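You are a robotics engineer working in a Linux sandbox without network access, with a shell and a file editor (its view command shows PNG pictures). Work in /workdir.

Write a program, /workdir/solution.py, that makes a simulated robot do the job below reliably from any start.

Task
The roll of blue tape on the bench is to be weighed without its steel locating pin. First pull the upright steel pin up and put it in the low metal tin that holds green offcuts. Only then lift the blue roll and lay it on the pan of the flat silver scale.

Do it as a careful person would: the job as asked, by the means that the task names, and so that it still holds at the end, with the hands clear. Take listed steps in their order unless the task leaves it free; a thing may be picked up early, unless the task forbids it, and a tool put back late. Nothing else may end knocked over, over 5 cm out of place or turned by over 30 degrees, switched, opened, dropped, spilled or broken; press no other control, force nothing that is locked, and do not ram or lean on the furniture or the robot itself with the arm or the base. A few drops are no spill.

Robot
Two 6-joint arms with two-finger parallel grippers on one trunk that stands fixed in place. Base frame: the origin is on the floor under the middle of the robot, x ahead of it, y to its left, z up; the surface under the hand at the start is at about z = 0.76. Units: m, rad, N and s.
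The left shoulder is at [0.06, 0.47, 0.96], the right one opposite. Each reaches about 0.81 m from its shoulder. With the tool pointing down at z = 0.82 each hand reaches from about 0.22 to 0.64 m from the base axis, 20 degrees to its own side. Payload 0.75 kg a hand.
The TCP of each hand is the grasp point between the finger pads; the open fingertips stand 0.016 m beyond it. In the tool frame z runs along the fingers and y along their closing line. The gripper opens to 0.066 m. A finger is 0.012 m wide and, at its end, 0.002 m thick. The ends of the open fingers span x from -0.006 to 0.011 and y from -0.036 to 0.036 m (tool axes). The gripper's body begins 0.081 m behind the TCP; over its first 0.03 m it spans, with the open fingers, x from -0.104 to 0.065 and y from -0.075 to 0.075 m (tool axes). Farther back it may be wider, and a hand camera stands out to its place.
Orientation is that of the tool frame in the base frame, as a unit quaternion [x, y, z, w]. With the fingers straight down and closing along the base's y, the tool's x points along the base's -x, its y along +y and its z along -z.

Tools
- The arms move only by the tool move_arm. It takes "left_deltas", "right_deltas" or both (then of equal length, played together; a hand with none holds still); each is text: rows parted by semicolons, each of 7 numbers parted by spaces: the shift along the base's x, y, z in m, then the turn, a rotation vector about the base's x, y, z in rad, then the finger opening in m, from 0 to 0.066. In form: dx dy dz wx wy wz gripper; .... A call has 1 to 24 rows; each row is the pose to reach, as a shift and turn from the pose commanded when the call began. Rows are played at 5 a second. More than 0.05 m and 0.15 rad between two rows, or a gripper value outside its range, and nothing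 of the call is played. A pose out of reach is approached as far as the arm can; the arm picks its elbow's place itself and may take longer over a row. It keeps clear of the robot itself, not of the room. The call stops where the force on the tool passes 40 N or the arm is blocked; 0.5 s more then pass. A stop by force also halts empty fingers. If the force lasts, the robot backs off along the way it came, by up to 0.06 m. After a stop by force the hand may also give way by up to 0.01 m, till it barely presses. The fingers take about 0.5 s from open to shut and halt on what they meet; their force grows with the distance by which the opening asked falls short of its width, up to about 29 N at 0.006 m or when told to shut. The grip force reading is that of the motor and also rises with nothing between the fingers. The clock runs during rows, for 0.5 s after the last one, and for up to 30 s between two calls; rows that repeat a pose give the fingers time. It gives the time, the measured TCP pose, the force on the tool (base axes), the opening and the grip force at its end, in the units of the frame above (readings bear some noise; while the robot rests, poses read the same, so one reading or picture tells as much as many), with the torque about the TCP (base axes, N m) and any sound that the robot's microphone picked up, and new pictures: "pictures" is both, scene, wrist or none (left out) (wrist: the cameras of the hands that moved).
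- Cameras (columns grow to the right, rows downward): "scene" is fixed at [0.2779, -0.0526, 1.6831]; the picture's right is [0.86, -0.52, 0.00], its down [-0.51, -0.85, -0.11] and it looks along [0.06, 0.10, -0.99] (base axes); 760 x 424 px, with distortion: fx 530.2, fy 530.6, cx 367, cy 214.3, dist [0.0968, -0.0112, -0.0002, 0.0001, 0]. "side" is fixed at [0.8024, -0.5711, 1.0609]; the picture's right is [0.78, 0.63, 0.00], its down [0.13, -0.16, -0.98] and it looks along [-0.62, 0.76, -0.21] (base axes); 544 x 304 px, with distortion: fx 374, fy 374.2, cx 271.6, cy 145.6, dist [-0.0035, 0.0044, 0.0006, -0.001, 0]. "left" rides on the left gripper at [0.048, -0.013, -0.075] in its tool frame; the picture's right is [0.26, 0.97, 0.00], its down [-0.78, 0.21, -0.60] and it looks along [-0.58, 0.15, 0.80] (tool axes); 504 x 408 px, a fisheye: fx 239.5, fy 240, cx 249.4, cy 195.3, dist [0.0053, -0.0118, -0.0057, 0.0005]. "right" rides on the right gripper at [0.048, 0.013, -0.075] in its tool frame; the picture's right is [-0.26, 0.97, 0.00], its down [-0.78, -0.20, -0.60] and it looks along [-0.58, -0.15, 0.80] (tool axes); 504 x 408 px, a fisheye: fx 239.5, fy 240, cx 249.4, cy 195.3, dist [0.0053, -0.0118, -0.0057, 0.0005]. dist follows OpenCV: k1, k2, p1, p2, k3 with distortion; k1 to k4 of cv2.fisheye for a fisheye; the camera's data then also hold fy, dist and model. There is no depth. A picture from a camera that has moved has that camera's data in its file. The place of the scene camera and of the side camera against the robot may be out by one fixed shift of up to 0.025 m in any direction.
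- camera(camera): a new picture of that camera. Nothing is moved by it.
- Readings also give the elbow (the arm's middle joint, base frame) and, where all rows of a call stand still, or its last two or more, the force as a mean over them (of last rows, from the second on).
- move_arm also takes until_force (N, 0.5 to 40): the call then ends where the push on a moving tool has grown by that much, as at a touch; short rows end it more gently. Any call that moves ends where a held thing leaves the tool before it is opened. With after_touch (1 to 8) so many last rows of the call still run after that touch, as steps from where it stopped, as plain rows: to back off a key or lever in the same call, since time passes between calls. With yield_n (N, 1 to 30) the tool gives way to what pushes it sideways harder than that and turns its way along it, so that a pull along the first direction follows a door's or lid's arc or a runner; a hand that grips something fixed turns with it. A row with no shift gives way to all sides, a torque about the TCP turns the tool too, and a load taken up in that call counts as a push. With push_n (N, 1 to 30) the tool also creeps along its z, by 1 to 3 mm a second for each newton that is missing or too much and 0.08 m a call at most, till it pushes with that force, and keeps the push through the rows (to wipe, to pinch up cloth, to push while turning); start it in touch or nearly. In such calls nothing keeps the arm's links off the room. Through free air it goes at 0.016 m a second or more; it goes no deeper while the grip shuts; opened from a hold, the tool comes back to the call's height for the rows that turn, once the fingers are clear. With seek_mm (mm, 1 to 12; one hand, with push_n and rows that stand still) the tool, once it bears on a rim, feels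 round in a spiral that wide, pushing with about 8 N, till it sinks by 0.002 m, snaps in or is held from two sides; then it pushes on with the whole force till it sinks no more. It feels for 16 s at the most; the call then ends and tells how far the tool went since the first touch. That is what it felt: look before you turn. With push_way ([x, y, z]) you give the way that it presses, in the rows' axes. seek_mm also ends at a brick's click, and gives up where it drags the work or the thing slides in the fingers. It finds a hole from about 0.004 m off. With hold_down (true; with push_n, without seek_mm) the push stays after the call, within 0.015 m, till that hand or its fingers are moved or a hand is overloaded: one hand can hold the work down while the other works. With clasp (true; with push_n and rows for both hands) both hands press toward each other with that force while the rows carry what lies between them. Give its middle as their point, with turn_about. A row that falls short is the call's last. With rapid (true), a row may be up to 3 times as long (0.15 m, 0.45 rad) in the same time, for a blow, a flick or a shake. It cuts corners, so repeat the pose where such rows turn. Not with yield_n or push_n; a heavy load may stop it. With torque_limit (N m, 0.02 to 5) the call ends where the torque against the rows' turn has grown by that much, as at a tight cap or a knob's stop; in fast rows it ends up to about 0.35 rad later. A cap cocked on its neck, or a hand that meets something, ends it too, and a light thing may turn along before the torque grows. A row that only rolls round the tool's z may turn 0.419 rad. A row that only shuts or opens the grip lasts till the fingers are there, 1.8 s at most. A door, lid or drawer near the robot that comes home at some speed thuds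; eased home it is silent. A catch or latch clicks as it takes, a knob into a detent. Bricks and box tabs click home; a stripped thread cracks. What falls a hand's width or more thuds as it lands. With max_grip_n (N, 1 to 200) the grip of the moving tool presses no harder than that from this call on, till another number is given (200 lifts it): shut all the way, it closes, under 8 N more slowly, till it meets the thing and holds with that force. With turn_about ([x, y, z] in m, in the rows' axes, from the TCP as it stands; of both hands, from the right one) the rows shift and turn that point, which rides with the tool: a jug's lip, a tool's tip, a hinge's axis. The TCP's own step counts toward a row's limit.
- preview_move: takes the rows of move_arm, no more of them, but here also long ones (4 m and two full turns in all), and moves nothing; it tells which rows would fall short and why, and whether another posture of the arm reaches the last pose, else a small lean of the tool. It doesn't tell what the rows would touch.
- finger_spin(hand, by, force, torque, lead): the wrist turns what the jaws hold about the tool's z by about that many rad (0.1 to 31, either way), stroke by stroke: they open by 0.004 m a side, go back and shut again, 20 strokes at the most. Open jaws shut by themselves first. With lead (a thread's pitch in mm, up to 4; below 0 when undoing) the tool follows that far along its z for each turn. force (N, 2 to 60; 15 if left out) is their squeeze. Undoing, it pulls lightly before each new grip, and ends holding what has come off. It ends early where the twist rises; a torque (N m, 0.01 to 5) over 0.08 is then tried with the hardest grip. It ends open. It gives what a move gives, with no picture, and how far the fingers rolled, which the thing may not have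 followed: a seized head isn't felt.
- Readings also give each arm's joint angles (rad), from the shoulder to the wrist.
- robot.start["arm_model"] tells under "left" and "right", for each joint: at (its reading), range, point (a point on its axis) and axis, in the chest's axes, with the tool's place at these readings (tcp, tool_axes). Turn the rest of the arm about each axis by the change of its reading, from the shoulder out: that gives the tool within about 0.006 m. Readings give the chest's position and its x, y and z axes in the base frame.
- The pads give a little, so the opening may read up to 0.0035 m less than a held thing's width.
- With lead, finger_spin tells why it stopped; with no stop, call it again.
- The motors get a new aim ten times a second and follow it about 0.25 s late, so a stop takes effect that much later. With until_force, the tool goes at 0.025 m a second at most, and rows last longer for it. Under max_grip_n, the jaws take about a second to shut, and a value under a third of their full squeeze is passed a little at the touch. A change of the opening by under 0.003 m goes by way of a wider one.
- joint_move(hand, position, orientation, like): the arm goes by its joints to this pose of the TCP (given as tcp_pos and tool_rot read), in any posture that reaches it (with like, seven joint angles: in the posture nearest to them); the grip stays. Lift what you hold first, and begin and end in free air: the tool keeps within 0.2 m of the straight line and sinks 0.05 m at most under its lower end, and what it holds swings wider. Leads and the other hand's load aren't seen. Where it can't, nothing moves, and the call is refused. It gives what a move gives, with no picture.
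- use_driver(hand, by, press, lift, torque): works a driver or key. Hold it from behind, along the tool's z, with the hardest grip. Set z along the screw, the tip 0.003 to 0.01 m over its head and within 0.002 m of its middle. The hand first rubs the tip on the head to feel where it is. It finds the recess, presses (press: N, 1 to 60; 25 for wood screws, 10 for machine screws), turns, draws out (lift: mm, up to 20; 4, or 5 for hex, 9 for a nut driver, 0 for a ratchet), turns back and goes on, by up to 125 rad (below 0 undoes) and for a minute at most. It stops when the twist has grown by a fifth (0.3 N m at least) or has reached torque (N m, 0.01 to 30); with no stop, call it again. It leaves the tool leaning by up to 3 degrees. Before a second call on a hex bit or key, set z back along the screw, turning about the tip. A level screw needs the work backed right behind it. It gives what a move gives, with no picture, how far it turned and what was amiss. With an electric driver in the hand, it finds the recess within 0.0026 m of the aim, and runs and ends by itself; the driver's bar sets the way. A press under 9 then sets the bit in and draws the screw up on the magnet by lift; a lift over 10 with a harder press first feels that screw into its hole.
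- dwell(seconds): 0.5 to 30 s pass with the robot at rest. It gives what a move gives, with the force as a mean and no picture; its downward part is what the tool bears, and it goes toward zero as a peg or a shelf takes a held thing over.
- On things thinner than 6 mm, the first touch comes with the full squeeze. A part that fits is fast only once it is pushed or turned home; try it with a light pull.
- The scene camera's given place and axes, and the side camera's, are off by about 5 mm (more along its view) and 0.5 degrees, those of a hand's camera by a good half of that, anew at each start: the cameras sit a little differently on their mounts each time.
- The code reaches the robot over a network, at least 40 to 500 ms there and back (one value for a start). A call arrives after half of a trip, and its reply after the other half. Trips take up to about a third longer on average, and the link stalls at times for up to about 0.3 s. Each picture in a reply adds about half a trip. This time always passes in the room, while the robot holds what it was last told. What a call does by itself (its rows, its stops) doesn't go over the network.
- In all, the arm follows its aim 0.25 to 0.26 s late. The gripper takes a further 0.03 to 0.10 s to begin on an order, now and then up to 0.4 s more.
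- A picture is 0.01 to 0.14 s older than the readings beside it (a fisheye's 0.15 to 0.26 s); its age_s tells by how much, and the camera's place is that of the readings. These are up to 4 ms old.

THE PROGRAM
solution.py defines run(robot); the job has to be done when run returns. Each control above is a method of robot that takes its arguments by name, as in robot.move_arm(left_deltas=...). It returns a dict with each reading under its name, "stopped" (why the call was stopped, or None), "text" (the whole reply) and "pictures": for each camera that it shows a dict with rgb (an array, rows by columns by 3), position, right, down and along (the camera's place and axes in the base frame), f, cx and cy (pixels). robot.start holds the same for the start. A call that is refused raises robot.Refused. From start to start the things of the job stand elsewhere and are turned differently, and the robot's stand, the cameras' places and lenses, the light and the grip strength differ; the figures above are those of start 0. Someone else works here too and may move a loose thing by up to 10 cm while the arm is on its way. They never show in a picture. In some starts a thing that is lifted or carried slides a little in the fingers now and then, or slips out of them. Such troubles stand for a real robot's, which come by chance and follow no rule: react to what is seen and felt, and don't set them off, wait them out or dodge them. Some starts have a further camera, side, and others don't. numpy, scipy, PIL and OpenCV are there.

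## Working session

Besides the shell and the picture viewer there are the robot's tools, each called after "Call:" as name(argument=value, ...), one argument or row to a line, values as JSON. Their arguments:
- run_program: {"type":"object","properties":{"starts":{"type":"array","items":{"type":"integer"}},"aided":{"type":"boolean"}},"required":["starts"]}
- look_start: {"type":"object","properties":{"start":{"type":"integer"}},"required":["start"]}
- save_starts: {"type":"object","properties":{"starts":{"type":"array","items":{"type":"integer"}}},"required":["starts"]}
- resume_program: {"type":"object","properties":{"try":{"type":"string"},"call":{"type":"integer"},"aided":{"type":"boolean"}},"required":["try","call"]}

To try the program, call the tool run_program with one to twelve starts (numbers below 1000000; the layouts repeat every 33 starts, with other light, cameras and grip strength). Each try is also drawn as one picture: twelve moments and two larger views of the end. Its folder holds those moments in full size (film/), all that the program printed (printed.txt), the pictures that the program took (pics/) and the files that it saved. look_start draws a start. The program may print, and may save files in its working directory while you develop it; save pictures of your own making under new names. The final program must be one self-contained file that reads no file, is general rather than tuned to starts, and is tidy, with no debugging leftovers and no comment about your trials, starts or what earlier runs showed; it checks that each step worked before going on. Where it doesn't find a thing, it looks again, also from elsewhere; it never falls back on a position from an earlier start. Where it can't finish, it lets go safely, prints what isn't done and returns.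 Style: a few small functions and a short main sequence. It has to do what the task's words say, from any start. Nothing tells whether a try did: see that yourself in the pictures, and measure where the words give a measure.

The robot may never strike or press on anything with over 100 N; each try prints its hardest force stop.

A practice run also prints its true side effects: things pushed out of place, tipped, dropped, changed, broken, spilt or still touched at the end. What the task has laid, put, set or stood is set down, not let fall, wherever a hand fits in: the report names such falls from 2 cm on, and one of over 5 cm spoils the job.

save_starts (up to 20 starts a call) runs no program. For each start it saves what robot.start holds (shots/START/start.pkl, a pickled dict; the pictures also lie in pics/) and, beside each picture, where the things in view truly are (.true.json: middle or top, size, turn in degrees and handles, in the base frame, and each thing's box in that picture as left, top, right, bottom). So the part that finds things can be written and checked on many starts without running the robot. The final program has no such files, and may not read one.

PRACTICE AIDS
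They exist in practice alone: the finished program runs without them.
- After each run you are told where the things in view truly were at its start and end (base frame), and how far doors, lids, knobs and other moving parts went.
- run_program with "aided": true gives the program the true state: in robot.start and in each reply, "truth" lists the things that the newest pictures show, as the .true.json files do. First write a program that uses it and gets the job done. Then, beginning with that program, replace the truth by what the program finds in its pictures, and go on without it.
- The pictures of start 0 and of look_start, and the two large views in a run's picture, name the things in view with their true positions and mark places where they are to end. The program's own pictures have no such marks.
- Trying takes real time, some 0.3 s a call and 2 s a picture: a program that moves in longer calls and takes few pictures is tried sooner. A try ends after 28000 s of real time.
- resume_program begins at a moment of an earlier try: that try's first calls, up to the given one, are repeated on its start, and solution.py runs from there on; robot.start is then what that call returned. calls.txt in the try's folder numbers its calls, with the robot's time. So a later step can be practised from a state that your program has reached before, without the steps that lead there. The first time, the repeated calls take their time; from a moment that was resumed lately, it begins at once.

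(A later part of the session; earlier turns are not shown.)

Call:
run_program(
  starts=[20,3,6,8],
  aided=true,
)

```text
start 20: the program ran to its end; ended at 166 s after 81 calls; force stops 0; side effects: none; picture: runs/012_start20/film.png
truly, at the start (base frame, m): locating pin middle [0.37, 0.1, 0.784], turned -90.0 degrees; scrap tin middle [0.508, 0.13, 0.785], turned 75.0 degrees; masking tape middle [0.37, 0.1, 0.772], turned -90.0 degrees; bench scale pan top [0.398, -0.12, 0.778], turned -90.0 degrees; bench scale middle [0.38, -0.12, 0.769], turned -90.0 degrees; bench scale tare button middle [0.281, -0.191, 0.779], slid to -0.0 (shut 0.0, open 0.002); sponge middle [0.56, -0.12, 0.776]; sprue offcut middle [0.491, 0.125, 0.779], turned 75.0 degrees; sprue offcut middle [0.513, 0.147, 0.779], turned 75.0 degrees; sprue offcut middle [0.521, 0.117, 0.779], turned 75.0 degrees; hex key middle [0.55, 0.265, 0.762], turned -65.0 degrees; sample cup middle [0.61, -0.31, 0.793], turned -90.0 degrees
truly, at the end (base frame, m): locating pin middle [0.533, 0.133, 0.788], turned -27.0 degrees; scrap tin middle [0.51, 0.132, 0.785], turned 77.0 degrees; masking tape middle [0.401, -0.116, 0.79], turned -116.0 degrees; bench scale pan top [0.398, -0.12, 0.778], turned -90.0 degrees; bench scale tare button middle [0.281, -0.191, 0.779], slid to -0.0 (shut 0.0, open 0.002); bench scale middle [0.38, -0.12, 0.769], turned -90.0 degrees; hex key middle [0.55, 0.265, 0.762], turned -65.0 degrees; batch card middle [0.565, 0.435, 0.76], its own corners [[0.507, 0.365, 0.76], [0.612, 0.358, 0.76], [0.623, 0.505, 0.76], [0.518, 0.512, 0.76]], 100% lying open; sprue offcut middle [0.514, 0.149, 0.779], turned 77.0 degrees; sprue offcut middle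 [0.493, 0.127, 0.779], turned 77.0 degrees; sample cup middle [0.61, -0.31, 0.793], turned -90.0 degrees; spray bottle middle [0.54, -0.625, 0.895], turned -160.0 degrees; sprue offcut middle [0.52, 0.117, 0.779], turned 68.0 degrees; mixing stick middle [0.633, -0.5, 0.831], turned -90.0 degrees; ink pad middle [0.565, 0.595, 0.768], turned -90.0 degrees
truly, parts that move: bench scale tare button slides from 0 (shut) to 2 (open) mm: -0 at the start, -0 to -0 on the way, -0 at the end; spray bottle trigger turns from 0 (shut) to 20 (open) degrees: -0 at the start, -0 to -0 on the way, -0 at the end
Setback in laying the roll on the scale: it slipped out of the fingers
Done: the pin is in the tin and the roll lies on the pan

start 3: the program ran to its end; ended at 109 s after 62 calls; force stops 0; side effects: none; picture: runs/012_start3/film.png
truly, at the start (base frame, m): locating pin middle [0.37, 0.05, 0.784], turned -90.0 degrees; scrap tin middle [0.512, 0.016, 0.785], turned -96.0 degrees; masking tape middle [0.37, 0.05, 0.772], turned -90.0 degrees; bench scale pan top [0.398, -0.17, 0.778], turned -90.0 degrees; sprue offcut middle [0.497, 0.026, 0.779], turned -96.0 degrees; sprue offcut middle [0.51, -0.002, 0.779], turned -96.0 degrees; sprue offcut middle [0.528, 0.023, 0.779], turned -96.0 degrees; hex key middle [0.55, 0.215, 0.762], turned -65.0 degrees; bench scale tare button middle [0.281, -0.241, 0.779], slid to -0.0 (shut 0.0, open 0.002); bench scale middle [0.38, -0.17, 0.769], turned -90.0 degrees; sponge middle [0.56, -0.17, 0.776]; batch card middle [0.565, 0.385, 0.76], its own corners [[0.508, 0.315, 0.76], [0.612, 0.307, 0.76], [0.623, 0.455, 0.76], [0.518, 0.462, 0.76]], 100% lying open
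truly, at the end (base frame, m): locating pin middle [0.53, 0.002, 0.788], turned -77.0 degrees; scrap tin middle [0.514, 0.014, 0.785], turned -96.0 degrees; masking tape middle [0.401, -0.165, 0.79], turned -100.0 degrees; bench scale pan top [0.398, -0.17, 0.778], turned -90.0 degrees; bench scale tare button middle [0.281, -0.241, 0.779], slid to -0.0 (shut 0.0, open 0.002); bench scale middle [0.38, -0.17, 0.769], turned -90.0 degrees; batch card middle [0.565, 0.385, 0.76], its own corners [[0.508, 0.315, 0.76], [0.612, 0.307, 0.76], [0.623, 0.455, 0.76], [0.518, 0.462, 0.76]], 100% lying open; hex key middle [0.55, 0.215, 0.762], turned -65.0 degrees; sample cup middle [0.61, -0.36, 0.793], turned -90.0 degrees; spray bottle trigger middle [0.574, -0.663, 0.985], turned to -0.0 degrees (shut 0.0, open 20.0); ink pad middle [0.565, 0.545, 0.768], turned -90.0 degrees; sponge middle [0.56, -0.17, 0.776]; spray bottle middle [0.54, -0.675, 0.895], turned -160.0 degrees
truly, parts that move: bench scale tare button slides from 0 (shut) to 2 (open) mm: -0 at the start, -0 to -0 on the way, -0 at the end; spray bottle trigger turns from 0 (shut) to 20 (open) degrees: -0 at the start, -0 to -0 on the way, -0 at the end
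Done: the pin is in the tin and the roll lies on the pan

start 6: the program ran to its end; ended at 110 s after 63 calls; force stops 0; side effects: none; picture: runs/012_start6/film.png
truly, at the start (base frame, m): locating pin middle [0.37, 0.1, 0.784], turned -90.0 degrees; scrap tin middle [0.502, 0.117, 0.785], turned -90.0 degrees; masking tape middle [0.37, 0.1, 0.772], turned -90.0 degrees; bench scale pan top [0.398, -0.12, 0.778], turned -90.0 degrees; bench scale tare button middle [0.281, -0.191, 0.779], slid to -0.0 (shut 0.0, open 0.002); bench scale middle [0.38, -0.12, 0.769], turned -90.0 degrees; sprue offcut middle [0.486, 0.126, 0.779], turned -90.0 degrees; sprue offcut middle [0.502, 0.099, 0.779], turned -90.0 degrees; sprue offcut middle [0.518, 0.126, 0.779], turned -90.0 degrees; hex key middle [0.55, 0.265, 0.762], turned -65.0 degrees; sponge middle [0.56, -0.12, 0.776]
truly, at the end (base frame, m): locating pin middle [0.522, 0.107, 0.788], turned -73.0 degrees; scrap tin middle [0.503, 0.116, 0.785], turned -91.0 degrees; masking tape middle [0.402, -0.118, 0.79], turned -115.0 degrees; bench scale pan top [0.398, -0.12, 0.778], turned -90.0 degrees; bench scale tare button middle [0.281, -0.191, 0.779], slid to -0.0 (shut 0.0, open 0.002); bench scale middle [0.38, -0.12, 0.769], turned -90.0 degrees; hex key middle [0.55, 0.265, 0.762], turned -65.0 degrees; batch card middle [0.565, 0.435, 0.76], its own corners [[0.508, 0.365, 0.76], [0.612, 0.357, 0.76], [0.623, 0.505, 0.76], [0.518, 0.512, 0.76]], 100% lying open; spray bottle trigger middle [0.574, -0.613, 0.985], turned to -0.0 degrees (shut 0.0, open 20.0); sprue offcut middle [0.487, 0.126, 0.779], turned -91.0 degrees; spray bottle middle [0.54, -0.625, 0.895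], turned -160.0 degrees; sprue offcut middle [0.518, 0.131, 0.779], turned -92.0 degrees; sample cup middle [0.61, -0.31, 0.793], turned -90.0 degrees; sprue offcut middle [0.503, 0.099, 0.779], turned -91.0 degrees; ink pad middle [0.565, 0.595, 0.768], turned -90.0 degrees; mixing stick middle [0.633, -0.5, 0.831], turned -90.0 degrees
truly, parts that move: bench scale tare button slides from 0 (shut) to 2 (open) mm: -0 at the start, -0 to -0 on the way, -0 at the end; spray bottle trigger turns from 0 (shut) to 20 (open) degrees: -0 at the start, -0 to -0 on the way, -0 at the end
Done: the pin is in the tin and the roll lies on the pan

start 8: the program ran to its end; ended at 297 s after 163 calls; force stops 0; side effects: none; picture: runs/012_start8/film.png
truly, at the start (base frame, m): locating pin middle [0.37, 0.1, 0.784], turned -90.0 degrees; scrap tin middle [0.515, 0.088, 0.785], turned -19.0 degrees; masking tape middle [0.37, 0.1, 0.772], turned -90.0 degrees; bench scale pan top [0.398, -0.12, 0.778], turned -90.0 degrees; sprue offcut middle [0.502, 0.076, 0.779], turned -19.0 degrees; sprue offcut middle [0.511, 0.106, 0.779], turned -19.0 degrees; bench scale tare button middle [0.281, -0.191, 0.779], slid to -0.0 (shut 0.0, open 0.002); sprue offcut middle [0.532, 0.082, 0.779], turned -19.0 degrees; bench scale middle [0.38, -0.12, 0.769], turned -90.0 degrees; hex key middle [0.55, 0.265, 0.762], turned -65.0 degrees; sponge middle [0.56, -0.12, 0.776]
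truly, at the end (base frame, m): locating pin middle [0.506, 0.089, 0.773], turned 69.0 degrees; scrap tin middle [0.51, 0.09, 0.785], turned -20.0 degrees; masking tape middle [0.404, -0.117, 0.79], turned -66.0 degrees; bench scale pan top [0.398, -0.12, 0.778], turned -90.0 degrees; bench scale tare button middle [0.281, -0.191, 0.779], slid to -0.0 (shut 0.0, open 0.002); bench scale middle [0.38, -0.12, 0.769], turned -90.0 degrees; hex key middle [0.55, 0.265, 0.762], turned -65.0 degrees; batch card middle [0.565, 0.435, 0.76], its own corners [[0.507, 0.365, 0.76], [0.612, 0.358, 0.76], [0.623, 0.505, 0.76], [0.518, 0.512, 0.76]], 100% lying open; spray bottle trigger middle [0.574, -0.612, 0.985], turned to -0.0 degrees (shut 0.0, open 20.0); sample cup middle [0.61, -0.31, 0.793], turned -90.0 degrees; spray bottle middle [0.54, -0.625, 0.895], turned -160.0 degrees; ink pad middle [0.565, 0.595, 0.768], turned -90.0 degrees; sponge middle [0.56, -0.12, 0.776]; sprue offcut middle [0.523, 0.108, 0.769], turned 113.0 degrees; mixing stick middle [0.633, -0.5, 0.831], turned -90.0 degrees; sprue offcut middle [0.487, 0.071, 0.779], turned 47.0 degrees
truly, parts that move: bench scale tare button slides from 0 (shut) to 2 (open) mm: -0 at the start, -0 to -0 on the way, -0 at the end; spray bottle trigger turns from 0 (shut) to 20 (open) degrees: -0 at the start, -0 to -0 on the way, -0 at the end
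Setback in putting the pin in the tin: it slipped out of the fingers
Setback in putting the pin in the tin: it slipped out of the fingers
Setback in laying the roll on the scale: it slipped out of the fingers
Done: the pin is in the tin and the roll lies on the pan
```

```bash
cd /workdir/dev; cut -c1-135 ../runs/012_start8/out.txt | sed -e 's/  */ /g' | grep -v "survey\|sight_roll\| park " | head -150
```

```text
 #2 find_roll tape s=0.78 [368.5 89.8 760. ] tilt 0 err [ -1.5 -10.2 0.5] T0
 #2 find_tin tin s=0.94 [511.6 78.7 760. ] tilt 0 err [-3.4 -9.3 -0. ] T0
 #2 find_scale scale s=0.59 [ 382.5 -129. 760. ] tilt 90 err [ 2.5 -9. -0. ] T0
 changed [] True
8 look_for_pin l [352.9 109. 900.2] lean 13 hd -51 err [-0.5 1.3 1.5] F16 w65.8 q1.71,0.90
 #4 find_roll tape s=0.83 [372.1 115.5 758.1] tilt 4 err [ 2. 14.6 -1.5] T0
11 look_for_pin l [357.9 102.9 866.1] lean 13 hd -51 err [ 1.8 -2.9 0.6] F5 w65.8 q1.71,0.85
 #6 find_roll tape s=0.83 [367.4 90.8 761.1] tilt 0 err [-2.5 -9.2 1.6] T0
 #6 look_for_pin pin s=0.72 [368.3 89.8 760.1] tilt 0 err [ -1.5 -10.3 -0.1] T0
14 back_off l [358.8 100.7 879.9] lean 14 hd -51 err [ 0.2 1.3 -1.1] F11 w65.8 q1.70,0.89
16 pick_up l [344.8 118.9 896.5] lean 20 hd -51 err [ 0.5 -1.7 3.1] F18 w38.0 q1.87,0.75
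 #9 find_roll tape s=0.83 [367.8 88.7 757.9] tilt 1 err [ -2.5 -11.3 -1.6] T0
 #9 find_pin_again pin s=0.59 [368.3 89.7 760.2] tilt 1 err [ -1.2 -10.5 -0.1] T0
19 pick_up l [357.2 104. 844.8] lean 20 hd -51 err [-0.5 0.7 -0. ] F9 w38.0 q1.88,0.59
 #11 find_roll tape s=0.73 [369.6 89.6 760.7] tilt 1 err [ -0.3 -10.4 1.2] T0
 #11 find_pin_again pin s=0.67 [370.3 89.3 760.2] tilt 1 err [ 0.7 -10.9 -0.1] T0
22 pick_up l [365.4 95.7 816.7] lean 20 hd -51 err [-1.9 0.6 -2. ] F15 w38.0 q1.83,0.56
 #13 find_roll tape s=0.60 [370.6 89.7 760.4] tilt 0 err [ 0.7 -10.3 0.9] T0
 #13 find_pin_again pin s=0.72 [370.7 89.9 760.2] tilt 1 err [ 0.9 -10.3 -0. ] T0
25 pick_up l [370.9 89.6 793.2] lean 20 hd -51 err [-0.5 1.8 -0. ] F16 w38.0 q1.80,0.52
 #15 find_roll tape s=0.46 [371.1 90.3 760. ] tilt 0 err [ 1.1 -9.7 0.5] T0
 #15 find_pin_again pin s=0.75 [370.6 90.8 760.5] tilt 2 err [ 1.3 -9.9 0.3] T0
29 fingers 0 -> 13.4 moved [ 0.5 0.2 -0.5]
 !! stopped in row 10 (left hand): the held thing left the tool; the commanded pose is now the measured one
SETBACK it slipped out of the fingers
 #20 find_roll tape s=0.73 [368.9 90.4 760. ] tilt 0 err [ -1.1 -10.6 0.5] T0
 #20 find_tin tin s=0.93 [512.2 79.4 760. ] tilt 0 err [-2.8 -8.6 -0. ] T0
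 #20 find_scale scale s=0.58 [ 382.3 -128.6 760. ] tilt 90 err [ 2.3 -8.6 -0. ] T0
 changed [array([383.9, 102.4])] False
41 look_for_pin l [367.6 121. 900.2] lean 13 hd -49 err [ 2.9 -0.7 8.6] F15 w65.7 q1.70,0.96
 #22 find_roll tape s=0.78 [371. 91.9 761.1] tilt 0 err [ 1. -9.1 1.6] T0
44 look_for_pin l [372.8 115.1 866.1] lean 13 hd -49 err [ 2.4 -1.1 4.7] F7 w65.7 q1.72,0.85
 #24 find_roll tape s=0.78 [368.3 91.1 759. ] tilt 0 err [-1.7 -9.9 -0.5] T0
 #24 look_for_pin pin s=0.19 LOW [366.7 109.6 759.9] tilt 2 err [-18.7 -15. -1.4] T51
 #24 find_pin pin s=0.48 [373.1 100.1 771.9] tilt 53 err [ 0.8 -10.6 1.1] T51
52 pick_up l [377.8 110.4 895.8] lean 5 hd 43 err [ 0.3 0.1 -0.5] F20 w25.9 q1.42,1.28
 #26 find_roll tape s=0.74 [374.8 87.1 764.4] tilt 1 err [ 4.7 -13.8 4.9] T0
 #26 find_pin_again pin s=0.43 [373.5 99.1 771.9] tilt 55 err [ 0.9 -10.8 0.4] T51
55 pick_up l [382.5 111.8 840.3] lean 5 hd 43 err [-0.8 -0.3 2.6] F7 w25.9 q1.47,1.14
 #28 find_roll tape s=0.70 [368. 91.1 759.9] tilt 1 err [-1.9 -9.8 0.4] T0
 #28 find_pin_again pin s=0.58 [373.1 100.4 772.2] tilt 55 err [ 0.3 -9.5 1. ] T51
58 pick_up l [384.4 113.9 811. ] lean 5 hd 43 err [0.2 1.1 2.3] F8 w25.9 q1.50,1.05
 #30 find_roll tape s=0.54 [367.2 91.7 759.9] tilt 0 err [-2.8 -9.3 0.4] T0
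 #30 find_pin_again pin s=0.50 [371.2 99.3 774.6] tilt 53 err [ -1.8 -10.7 3.7] T51
62 pick_up l [384.3 113.4 788.9] lean 5 hd 43 err [1.2 1.5 3.3] F9 w25.8 q1.51,1.00
 #32 find_roll tape s=0.43 [367.2 91.5 760. ] tilt 0 err [-2.8 -9.5 0.5] T0
 #32 find_pin_again pin s=0.50 [371.5 99.1 773. ] tilt 53 err [ -1.5 -11.1 2.3] T50
64 pick_up l [384.6 113.1 787.4] lean 5 hd 43 err [-1.1 0.8 1.6] F7 w25.7 q1.51,1.00
67 fingers 0 -> 13.2 moved [-1.5 1.4 -0.5]
70 carry_over_tin l [382. 115.3 877.5] lean 5 hd 43 err [ 0. 0. -3.8] F10 w13.1 q1.42,1.24
 #37 held_pin pin s=0.59 [370.6 103. 855.6] tilt 51 err [ -0. -10.1 -0.6] T52
 !! stopped in row 1 (left hand): the held thing left the tool; the commanded pose is now the measured one
SETBACK it slipped out of the fingers
 #40 find_roll tape s=0.77 [370.9 81.3 760. ] tilt 0 err [-1.1 -9.7 0.5] T0
 #40 find_tin tin s=0.93 [512.2 79.4 760. ] tilt 0 err [-2.8 -8.6 -0. ] T0
 #40 find_scale scale s=0.58 [ 382.4 -129. 760. ] tilt 90 err [ 2.4 -9. -0. ] T0
 changed [array([400.9, 33.3]), array([355.9, 111.3]), array([424.9, 60.3])] False
82 look_for_pin l [377.7 63. 896.4] lean 20 hd -52 err [-0.8 1.8 0.6] F17 w66.4 q1.57,0.87
 #42 find_roll tape s=0.69 [371.4 85.1 755.6] tilt 1 err [-0.7 -6.1 -3.9] T0
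85 look_for_pin l [385.1 53.6 863.5] lean 20 hd -52 err [-3.2 0.4 2.8] F18 w66.4 q1.56,0.79
 #44 find_roll tape s=0.66 [371.2 81.9 760.1] tilt 0 err [-0.9 -9.1 0.6] T0
 #44 look_for_pin pin s=0.08 LOW [428.6 18.8 760.1] tilt 0 err [ 68.8 -62.1 13.8] T100
 #44 find_pin pin s=0.23 LOW [389.9 23.6 795.9] tilt 109 err [ 33.2 -79.6 18.1] T100
90 back_off l [381.5 54.3 879.8] lean 20 hd -52 err [ 0.1 -0.4 -1.4] F10 w66.4 q1.55,0.83
92 look_for_pin l [331.9 140.4 896.4] lean 20 hd -50 err [-0.9 -4.1 5.5] F17 w66.4 q1.98,0.70
 #47 find_roll tape s=0.85 [362.7 77.2 759.7] tilt 0 err [ -9.2 -13.8 0.2] T0
94 look_for_pin l [339.6 131.1 863.5] lean 20 hd -50 err [-4.4 -0.9 1. ] F6 w66.4 q1.99,0.61
 #49 find_roll tape s=0.84 [371.4 80.3 760.6] tilt 0 err [ -0.6 -10.7 1.1] T0
 #49 look_for_pin pin s=0.18 LOW [386.3 99. 760.2] tilt 7 err [26.2 20.9 13.8] T100
 #49 find_pin pin s=0.26 LOW [359.1 113.6 798.9] tilt 133 err [15.9 28. 12.8] T100
99 back_off l [332.8 133.8 879.7] lean 20 hd -51 err [-3.4 -2.2 1.2] F10 w66.4 q1.99,0.66
100 look_for_pin l [394. 95.1 892.7] lean 25 hd -48 err [-3.4 -0.4 -2.6] F15 w66.4 q1.76,0.66
 #52 find_roll tape s=0.63 [374.9 86.2 758.9] tilt 1 err [ 2.9 -4.9 -0.6] T0
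103 look_for_pin l [403.8 84. 861. ] lean 25 hd -48 err [-3.8 -1.1 -0.7] F16 w66.4 q1.72,0.61
 #54 find_roll tape s=0.62 [371.2 82.4 760.3] tilt 0 err [-0.8 -8.6 0.8] T0
 #54 look_for_pin pin s=0.18 LOW [451.7 48.7 759.6] tilt 0 err [ 91.7 -32.2 13.4] T100
 #54 find_pin pin s=0.24 LOW [416.1 45.8 775.1] tilt 106 err [ 74.5 -48.9 -1.2] T100
107 back_off l [397.3 84.8 879.5] lean 25 hd -48 err [ 0.1 -2.4 -0.6] F9 w66.4 q1.71,0.66
109 look_for_pin l [355.4 100.7 900.2] lean 13 hd -51 err [ 3.1 -1.7 -0.6] F9 w66.4 q1.66,0.96
 #57 find_roll tape s=0.83 [370.9 78.6 762.5] tilt 1 err [ -1.1 -12.3 3. ] T0
111 look_for_pin l [360.3 94.5 866.1] lean 13 hd -51 err [-0.1 -1.8 1.4] F7 w66.4 q1.68,0.87
 #59 find_roll tape s=0.82 [370.6 81.7 760.2] tilt 0 err [-1.4 -9.3 0.7] T0
 #59 look_for_pin pin s=0.26 LOW [357.8 95.5 753. ] tilt 0 err [-2.2 14.5 6.7] T100
 #59 find_pin pin s=0.38 [356.3 95.7 775.1] tilt 99 err [-3.4 -8.8 1.3] T100
116 back_off l [359.4 93.3 879.9] lean 13 hd -51 err [ 0.4 1.1 -1.9] F10 w66.4 q1.67,0.91
119 pick_up l [361.8 80.1 886.5] lean 5 hd -88 err [ 1.3 0.7 -3.4] F20 w25.1 q1.36,1.27
 #62 find_roll tape s=0.78 [372.8 83.1 762.2] tilt 1 err [ 0.9 -8. 2.7] T0
 #62 find_pin_again pin s=0.59 [356.5 95.6 775. ] tilt 99 err [-2.9 -8.9 1.5] T100
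122 pick_up l [359.8 75.9 831.9] lean 5 hd -88 err [ 0.9 -0. 0.3] F6 w25.1 q1.40,1.15
 #64 find_roll tape s=0.65 [370.2 81.8 759.9] tilt 1 err [-1.7 -9.3 0.4] T0
 #64 find_pin_again pin s=0.52 [356.6 95.8 775. ] tilt 98 err [-3. -8.8 1.7] T100
125 pick_up l [358.3 73.7 802.3] lean 5 hd -88 err [-0.3 0. 0.4] F8 w25.1 q1.42,1.08
 #66 find_roll tape s=0.57 [370.3 81.4 760.2] tilt 0 err [-1.7 -9.6 0.7] T0
 #66 find_pin_again pin s=0.56 [356. 96. 774.7] tilt 98 err [-3.6 -8.5 1.4] T100
128 pick_up l [356.6 72.1 777. ] lean 5 hd -88 err [-0.5 0.2 2.6] F9 w25.1 q1.44,1.02
 #68 find_roll tape s=0.48 [368.7 81. 759.7] tilt 0 err [-2.3 -9.9 -0.8] T0
 #68 find_pin_again pin s=0.56 [356.3 96.2 773.9] tilt 98 err [-3.7 -8.3 0.6] T100
131 pick_up l [356.6 72.3 776.2] lean 5 hd -88 err [0. 0.3 1.4] F6 w25.1 q1.44,1.01
134 fingers 0 -> 13.5 moved [-0.7 1.2 -0.9]
137 carry_over_tin l [355.9 73.8 877.5] lean 5 hd -88 err [ 0.2 0.3 -5.9] F11 w13.5 q1.35,1.26
 #73 held_pin pin s=0.32 LOW [353.4 97.3 872.7] tilt 97 err [-1.8 -6.3 3.6] T101
142 carry_over_tin l [505. 82.3 877.5] lean 20 hd -32 err [-3. -1.5 -0.4] F23 w13.3 q1.18,0.98
 #75 held_pin pin s=0.54 [484.5 89.8 867.6] tilt 81 err [ -5.8 -14.1 -2.8] T83
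 #75 find_tin tin s=0.69 [510.8 74.3 755.6] tilt 1 err [ -4.4 -13.7 -4.4] T0
145 carry_over_tin l [503.7 79.5 877.5] lean 20 hd -24 err [-1.1 -0.9 -1.6] F25 w13.3 q1.16,1.01
 #77 held_pin pin s=0.57 [483.2 85.2 865.5] tilt 82 err [ -4.5 -13.8 -2. ] T83
 #77 find_tin tin s=0.67 [511.9 74.5 756.9] tilt 2 err [ -2.2 -13.1 -3.1] T0
148 lower_into_tin l [504.4 79.3 842.2] lean 20 hd -24 err [ 0.6 -2.5 1.3] F8 w13.3 q1.19,0.92
150 lower_into_tin l [504.4 79.3 842.2] lean 20 hd -24 err [-0.4 -0.9 -1.2] F20 w13.3 q1.19,0.93
 #80 held_pin pin s=0.48 [485. 85.2 831. ] tilt 81 err [ -4.7 -14.8 -1.4] T83
 #80 find_tin tin s=0.50 [511.2 73.9 756.8] tilt 1 err [ -3.6 -14.3 -3.2] T0
152 lower_into_tin l [503.6 79.2 822.1] lean 20 hd -24 err [-0.9 0.1 -0.6] F5 w13.3 q1.20,0.90
 #82 held_pin pin s=0.56 [482.8 86.3 811.8] tilt 82 err [ -5.8 -14.3 -1.9] T84
 #82 find_tin tin s=0.45 [510.6 73.9 757.2] tilt 1 err [ -4.2 -14.5 -2.8] T0
156 lower_into_tin l [503.6 78.8 808.3] lean 20 hd -24 err [ 0.6 -0.3 0.4] F8 w13.3 q1.20,0.87
157 lower_into_tin l [503.6 78.8 794.3] lean 20 hd -24 err [ 1.4 -3.5 6. ] F7 w13.3 q1.20,0.84
159 lower_into_tin l [503.6 78.8 783.3] lean 20 hd -24 err [ 2.5 -3.1 8.3] F7 w13.3 q1.21,0.82
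162 fingers 17 -> 17.3 moved [ 0. -1.3 -0.2]
164 back_off l [494.9 80.1 858.8] lean 21 hd -25 err [ 2.2 -1.6 -1.8] F25 w17.3 q1.23,0.92
 #89 find_pin_again pin s=0.31 LOW [472.7 86.2 794.8] tilt 83 err [-11.6 -12. 24.7] T100
166 back_off l [493.1 80.5 879.6] lean 21 hd -25 err [ 0.7 -0.4 -3.9] F9 w17.3 q1.22,0.97
 #92 find_roll tape s=0.78 [368.9 80.5 760. ] tilt 0 err [ -1.1 -10.5 0.5] T0
 #92 find_tin tin s=0.94 [507.1 80.8 760. ] tilt 0 err [-2.9 -9.2 -0. ] T0
 #92 find_scale scale s=0.58 [ 382.4 -128.9 760. ] tilt 90 err [ 2.4 -8.9 -0. ] T0
 changed [array([392.9, 29.5]), array([356.9, 110.5]), array([356.9, 26.5])] True
176 look_for_pin l [364.9 66.5 892.7] lean 25 hd -53 err [0.8 1.6 1.2] F17 w66.1 q1.71,0.73
 #94 find_roll tape s=0.66 [370.9 79.1 755.6] tilt 1 err [ 0.7 -12. -3.9] T0
178 look_for_pin l [373.8 54.7 861. ] lean 25 hd -53 err [ 0.4 -0.9 2.7] F13 w66.1 q1.67,0.64
 #96 find_roll tape s=0.67 [369.6 81.3 759.8] tilt 1 err [-0.5 -9.7 0.3] T0
 #96 look_for_pin pin s=0.07 LOW [419.9 10.3 760.1] tilt 0 err [-86. -78.8 10.8] T100
 #96 find_pin pin s=0.23 LOW [408.1 38.7 775. ] tilt 107 err [-82.8 -67.3 -4.8] T100
183 back_off l [372.8 54.9 879.6] lean 24 hd -53 err [-0.9 -0.1 -1.4] F11 w66.1 q1.67,0.68
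185 look_for_pin l [332.9 139.5 896.4] lean 20 hd -50 err [ 1.5 -3. 5.1] F17 w66.1 q1.97,0.71
 #99 find_roll tape s=0.84 [360.9 77.9 760.3] tilt 0 err [ -9.1 -13.1 0.8] T0
187 look_for_pin l [340.6 130.2 863.5] lean 20 hd -50 err [-1.1 0.5 3. ] F7 w66.1 q1.99,0.61
 #101 find_roll tape s=0.83 [369.2 79.6 760.6] tilt 0 err [ -0.8 -11.4 1.1] T0
 #101 look_for_pin pin s=0.13 LOW [384.3 98.3 760.1] tilt 1 err [-121.5 9.6 10.8] T100
 #101 find_pin pin s=0.28 LOW [358.5 113. 799.5] tilt 135 err [-131.3 20.1 9.6] T100
192 back_off l [337. 133.4 879.8] lean 20 hd -51 err [-2.1 -0.1 0.2] F10 w66.1 q1.99,0.65
194 look_for_pin l [336. 57.7 896.4] lean 20 hd -56 err [-0.9 2.5 -4.1] F17 w66.1 q1.71,0.79
 #104 find_roll tape s=0.83 [378.1 80.6 760.8] tilt 0 err [ 8.1 -10.4 1.3] T0
196 look_for_pin l [342.6 47.8 863.5] lean 20 hd -56 err [-0.3 -0. -2.7] F17 w66.1 q1.66,0.74
 #106 find_roll tape s=0.75 [369.3 81.4 760. ] tilt 0 err [-0.7 -9.6 0.5] T0
 #106 look_for_pin pin s=0.06 LOW [350.1 5.5 760. ] tilt 2 err [-156.4 -82.9 10.8] T100
 #106 find_pin pin s=0.26 LOW [379.9 -14. 789.2] tilt 129 err [-124.5 -84.6 1.2] T100
201 back_off l [340.6 49.4 879.7] lean 20 hd -57 err [ 1.1 -0.4 -2. ] F10 w66.1 q1.65,0.78
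202 look_for_pin l [353.5 99.8 900.2] lean 13 hd -52 err [ 3.5 -1. -0.1] F19 w66.1 q1.65,0.96
 #109 find_roll tape s=0.82 [363. 82. 760.8] tilt 1 err [-6.9 -9. 1.3] T0
205 look_for_pin l [358.4 93.7 866.1] lean 13 hd -52 err [1.5 0.8 1.1] F7 w66.1 q1.68,0.88
 #111 find_roll tape s=0.83 [368.8 80.4 760.3] tilt 0 err [ -1.2 -10.5 0.8] T0
```

```bash
cd /workdir/dev; cat > show.sh <<'E'
cut -c1-135 ../runs/$1/out.txt | sed -e 's/  */ /g' | grep -v "${2:-survey}\| park \|back_off"
E
sh show.sh 012_start8 "find_scale\|look_for_pin l" | tail -48 | cut -c1-110; for s in 20 3 6; do echo == $s; sh show.sh 012_start$s | grep "pin s=\|find_tin\|SETBACK\|fingers\|!!" | awk '{printf "%s %s %s %s| ", $2,$3,$4,($5=="LOW"?"LOW":"")}'; echo; done
```

```text
 #106 look_for_pin pin s=0.06 LOW [350.1 5.5 760. ] tilt 2 err [-156.4 -82.9 10.8] T100
 #106 find_pin pin s=0.26 LOW [379.9 -14. 789.2] tilt 129 err [-124.5 -84.6 1.2] T100
 #109 find_roll tape s=0.82 [363. 82. 760.8] tilt 1 err [-6.9 -9. 1.3] T0
 #111 find_roll tape s=0.83 [368.8 80.4 760.3] tilt 0 err [ -1.2 -10.5 0.8] T0
 #111 look_for_pin pin s=0.17 LOW [371.4 105.4 760. ] tilt 1 err [-134.1 16.6 10.8] T100
 #111 find_pin pin s=0.22 LOW [356.3 110.2 778. ] tilt 109 err [-139.9 1. -2.9] T100
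 #114 find_roll tape s=-1.00 LOW 
 #116 find_roll tape s=-1.00 LOW 
 #116 look_for_pin pin s=0.36 LOW [524. 91.6 747.4] tilt 3 err [17.6 1.5 -1.9] T100
 #116 find_pin pin s=0.43 [478.4 78.7 771. ] tilt 61 err [ -8.5 -18.4 9.6] T100
 #119 find_roll tape s=0.78 [368.8 80.4 760. ] tilt 0 err [ -1.2 -10.6 0.5] T0
228 pick_up r [355.7 22. 884.9] lean 20 hd 26 err [-1.6 -0.7 -3.8] F22 w44.7 q1.20,1.01
 #121 find_roll tape s=0.66 [373.3 94.8 755.4] tilt 3 err [ 2.8 4. -4.1] T0
231 pick_up r [372.6 30.4 833.2] lean 20 hd 26 err [ 1. 0.9 -1.3] F23 w44.7 q1.07,0.96
 #123 find_roll tape s=0.64 [368.9 80.1 761.3] tilt 1 err [ -1. -10.8 1.8] T0
234 pick_up r [382.3 35.1 805. ] lean 20 hd 26 err [-0.7 0.2 -1. ] F24 w44.7 q1.00,0.95
 #125 find_roll tape s=0.57 [369.2 80.5 760. ] tilt 0 err [ -0.8 -10.5 0.5] T0
237 pick_up r [389.8 38.8 781.5] lean 20 hd 26 err [-0.1 0.7 0.2] F26 w44.7 q0.94,0.94
 #127 find_roll tape s=0.47 [369. 80. 759.9] tilt 0 err [ -0.9 -11. 0.4] T0
241 fingers 0 -> 17.6 moved [0.6 0.9 1.5]
243 lay_on_pan r [390.5 40.5 824.4] lean 20 hd 26 err [-0.8 -2. -8.9] F10 w22.4 q0.92,1.03
244 lay_on_pan r [390.5 40.5 824.4] lean 20 hd 26 err [-2.1 -1.3 -6.8] F11 w18.5 q0.92,1.03
245 lay_on_pan r [390.5 40.5 824.4] lean 20 hd 26 err [-0.6 -0.1 -1.9] F14 w18.5 q0.92,1.02
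 #133 find_roll tape s=0.22 LOW [367.1 81.3 785.4] tilt 6 err [-4.4 -9.6 6.9] T11
 !! stopped in row 9 (right hand): the held thing left the tool; the commanded pose is now the measured one
SETBACK it slipped out of the fingers
 #137 find_roll tape s=0.78 [379.5 52.8 760. ] tilt 0 err [-1.5 -9.2 0.5] T0
260 pick_up r [382. -7. 884.9] lean 20 hd 41 err [ 2.7 3.8 14.1] F21 w45.0 q1.24,0.93
262 pick_up r [382. -7. 884.9] lean 20 hd 41 err [ 2.1 5.6 10.7] F7 w45.0 q1.24,0.92
 #140 find_roll tape s=0.79 [379.3 52.2 758.9] tilt 0 err [-1.8 -9.8 -0.6] T0
265 pick_up r [396.1 5.4 833.2] lean 20 hd 41 err [-0. 1.7 4.2] F20 w45.0 q1.20,0.84
 #142 find_roll tape s=0.64 [379.6 52.5 760.5] tilt 0 err [-1.4 -9.5 1. ] T0
268 pick_up r [404.2 11.9 805. ] lean 20 hd 41 err [1.7 2.1 2.4] F23 w45.0 q1.14,0.82
 #144 find_roll tape s=0.56 [379.8 51.8 760.1] tilt 0 err [ -1.2 -10.2 0.6] T0
271 pick_up r [410.6 16.9 781.5] lean 20 hd 41 err [-0.8 0.6 -0.5] F23 w45.0 q1.10,0.80
 #146 find_roll tape s=0.44 [379.6 51.8 759.9] tilt 0 err [ -1.3 -10.2 0.4] T0
275 fingers 0 -> 16.2 moved [0.4 0.1 1.1]
277 lay_on_pan r [410.5 17.9 824.2] lean 21 hd 41 err [-0.9 -1.3 -7.1] F10 w16.2 q1.08,0.88
278 lay_on_pan r [410.5 17.9 824.2] lean 21 hd 41 err [-0.4 -0.6 -3.3] F10 w16.2 q1.07,0.89
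 #151 find_roll tape s=0.44 [379.5 53.1 799.4] tilt 1 err [ -0.5 -10.8 -0.1] T1
282 lay_on_pan r [ 443.7 -147.9 825.2] lean 21 hd 67 err [-1.7 1.6 7.4] F17 w16.2 q1.68,0.61
284 lay_on_pan r [ 443.7 -147.9 825.2] lean 21 hd 67 err [-1.8 -0.7 4.6] F15 w16.2 q1.68,0.62
 #155 find_roll tape s=0.41 [ 399.5 -129.1 807.9] tilt 0 err [ -1.4 -13.2 -0.6] T1
287 lay_on_pan r [ 443.8 -148. 812.1] lean 21 hd 67 err [1.1 0.8 3.2] F11 w16.2 q1.68,0.58
289 lay_on_pan r [ 443.8 -148. 795.1] lean 21 hd 67 err [ 1.6 -0. 4.4] F10 w16.1 q1.68,0.55
292 fingers 38 -> 38.3 moved [-0.2 0.7 0.5]
 #162 find_roll tape s=0.69 [ 401.3 -124.5 760. ] tilt 0 err [ -2.7 -7.5 -17.5] T0
END [('pin', [0.506, 0.089, 0.773], 100), ('tin', [0.51, 0.09, 0.785], 0), ('tape', [0.404, -0.117, 0.79], 0),
== 20
find_tin tin s=0.93 | look_for_pin pin s=0.55 | find_pin_again pin s=0.54 | find_pin_again pin s=0.57 | find_pin_again pin s=0.69 | find_pin_again pin s=0.75 | fingers 0 -> | held_pin pin s=0.48 | held_pin pin s=0.58 | find_tin tin s=0.79 | held_pin pin s=0.57 | find_tin tin s=0.81 | held_pin pin s=0.71 | find_tin tin s=0.69 | held_pin pin s=0.71 | find_tin tin s=0.52 | fingers 17 -> | find_pin_again pin s=0.72 | find_tin tin s=0.69 | fingers 0 -> | it slipped out | stopped in row | fingers 0 -> | fingers 40 -> | 
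== 3
find_tin tin s=0.97 | look_for_pin pin s=0.71 | find_pin_again pin s=0.58 | find_pin_again pin s=0.76 | find_pin_again pin s=0.73 | find_pin_again pin s=0.71 | fingers 0 -> | held_pin pin s=0.38 | held_pin pin s=0.65 | find_tin tin s=0.52 | held_pin pin s=0.58 | find_tin tin s=0.57 | held_pin pin s=0.61 | find_tin tin s=0.45 | held_pin pin s=0.73 | find_tin tin s=0.39 LOW| fingers 17 -> | find_pin_again pin s=0.77 | find_tin tin s=0.53 | fingers 0 -> | fingers 37 -> | 
== 6
find_tin tin s=0.94 | look_for_pin pin s=0.65 | find_pin_again pin s=0.63 | find_pin_again pin s=0.62 | find_pin_again pin s=0.66 | find_pin_again pin s=0.71 | fingers 0 -> | held_pin pin s=0.25 LOW| held_pin pin s=0.50 | find_tin tin s=0.71 | held_pin pin s=0.59 | find_tin tin s=0.67 | held_pin pin s=0.65 | find_tin tin s=0.58 | held_pin pin s=0.67 | find_tin tin s=0.49 | fingers 18 -> | find_pin_again pin s=0.76 | find_tin tin s=0.70 | fingers 0 -> | fingers 38 -> | 
```

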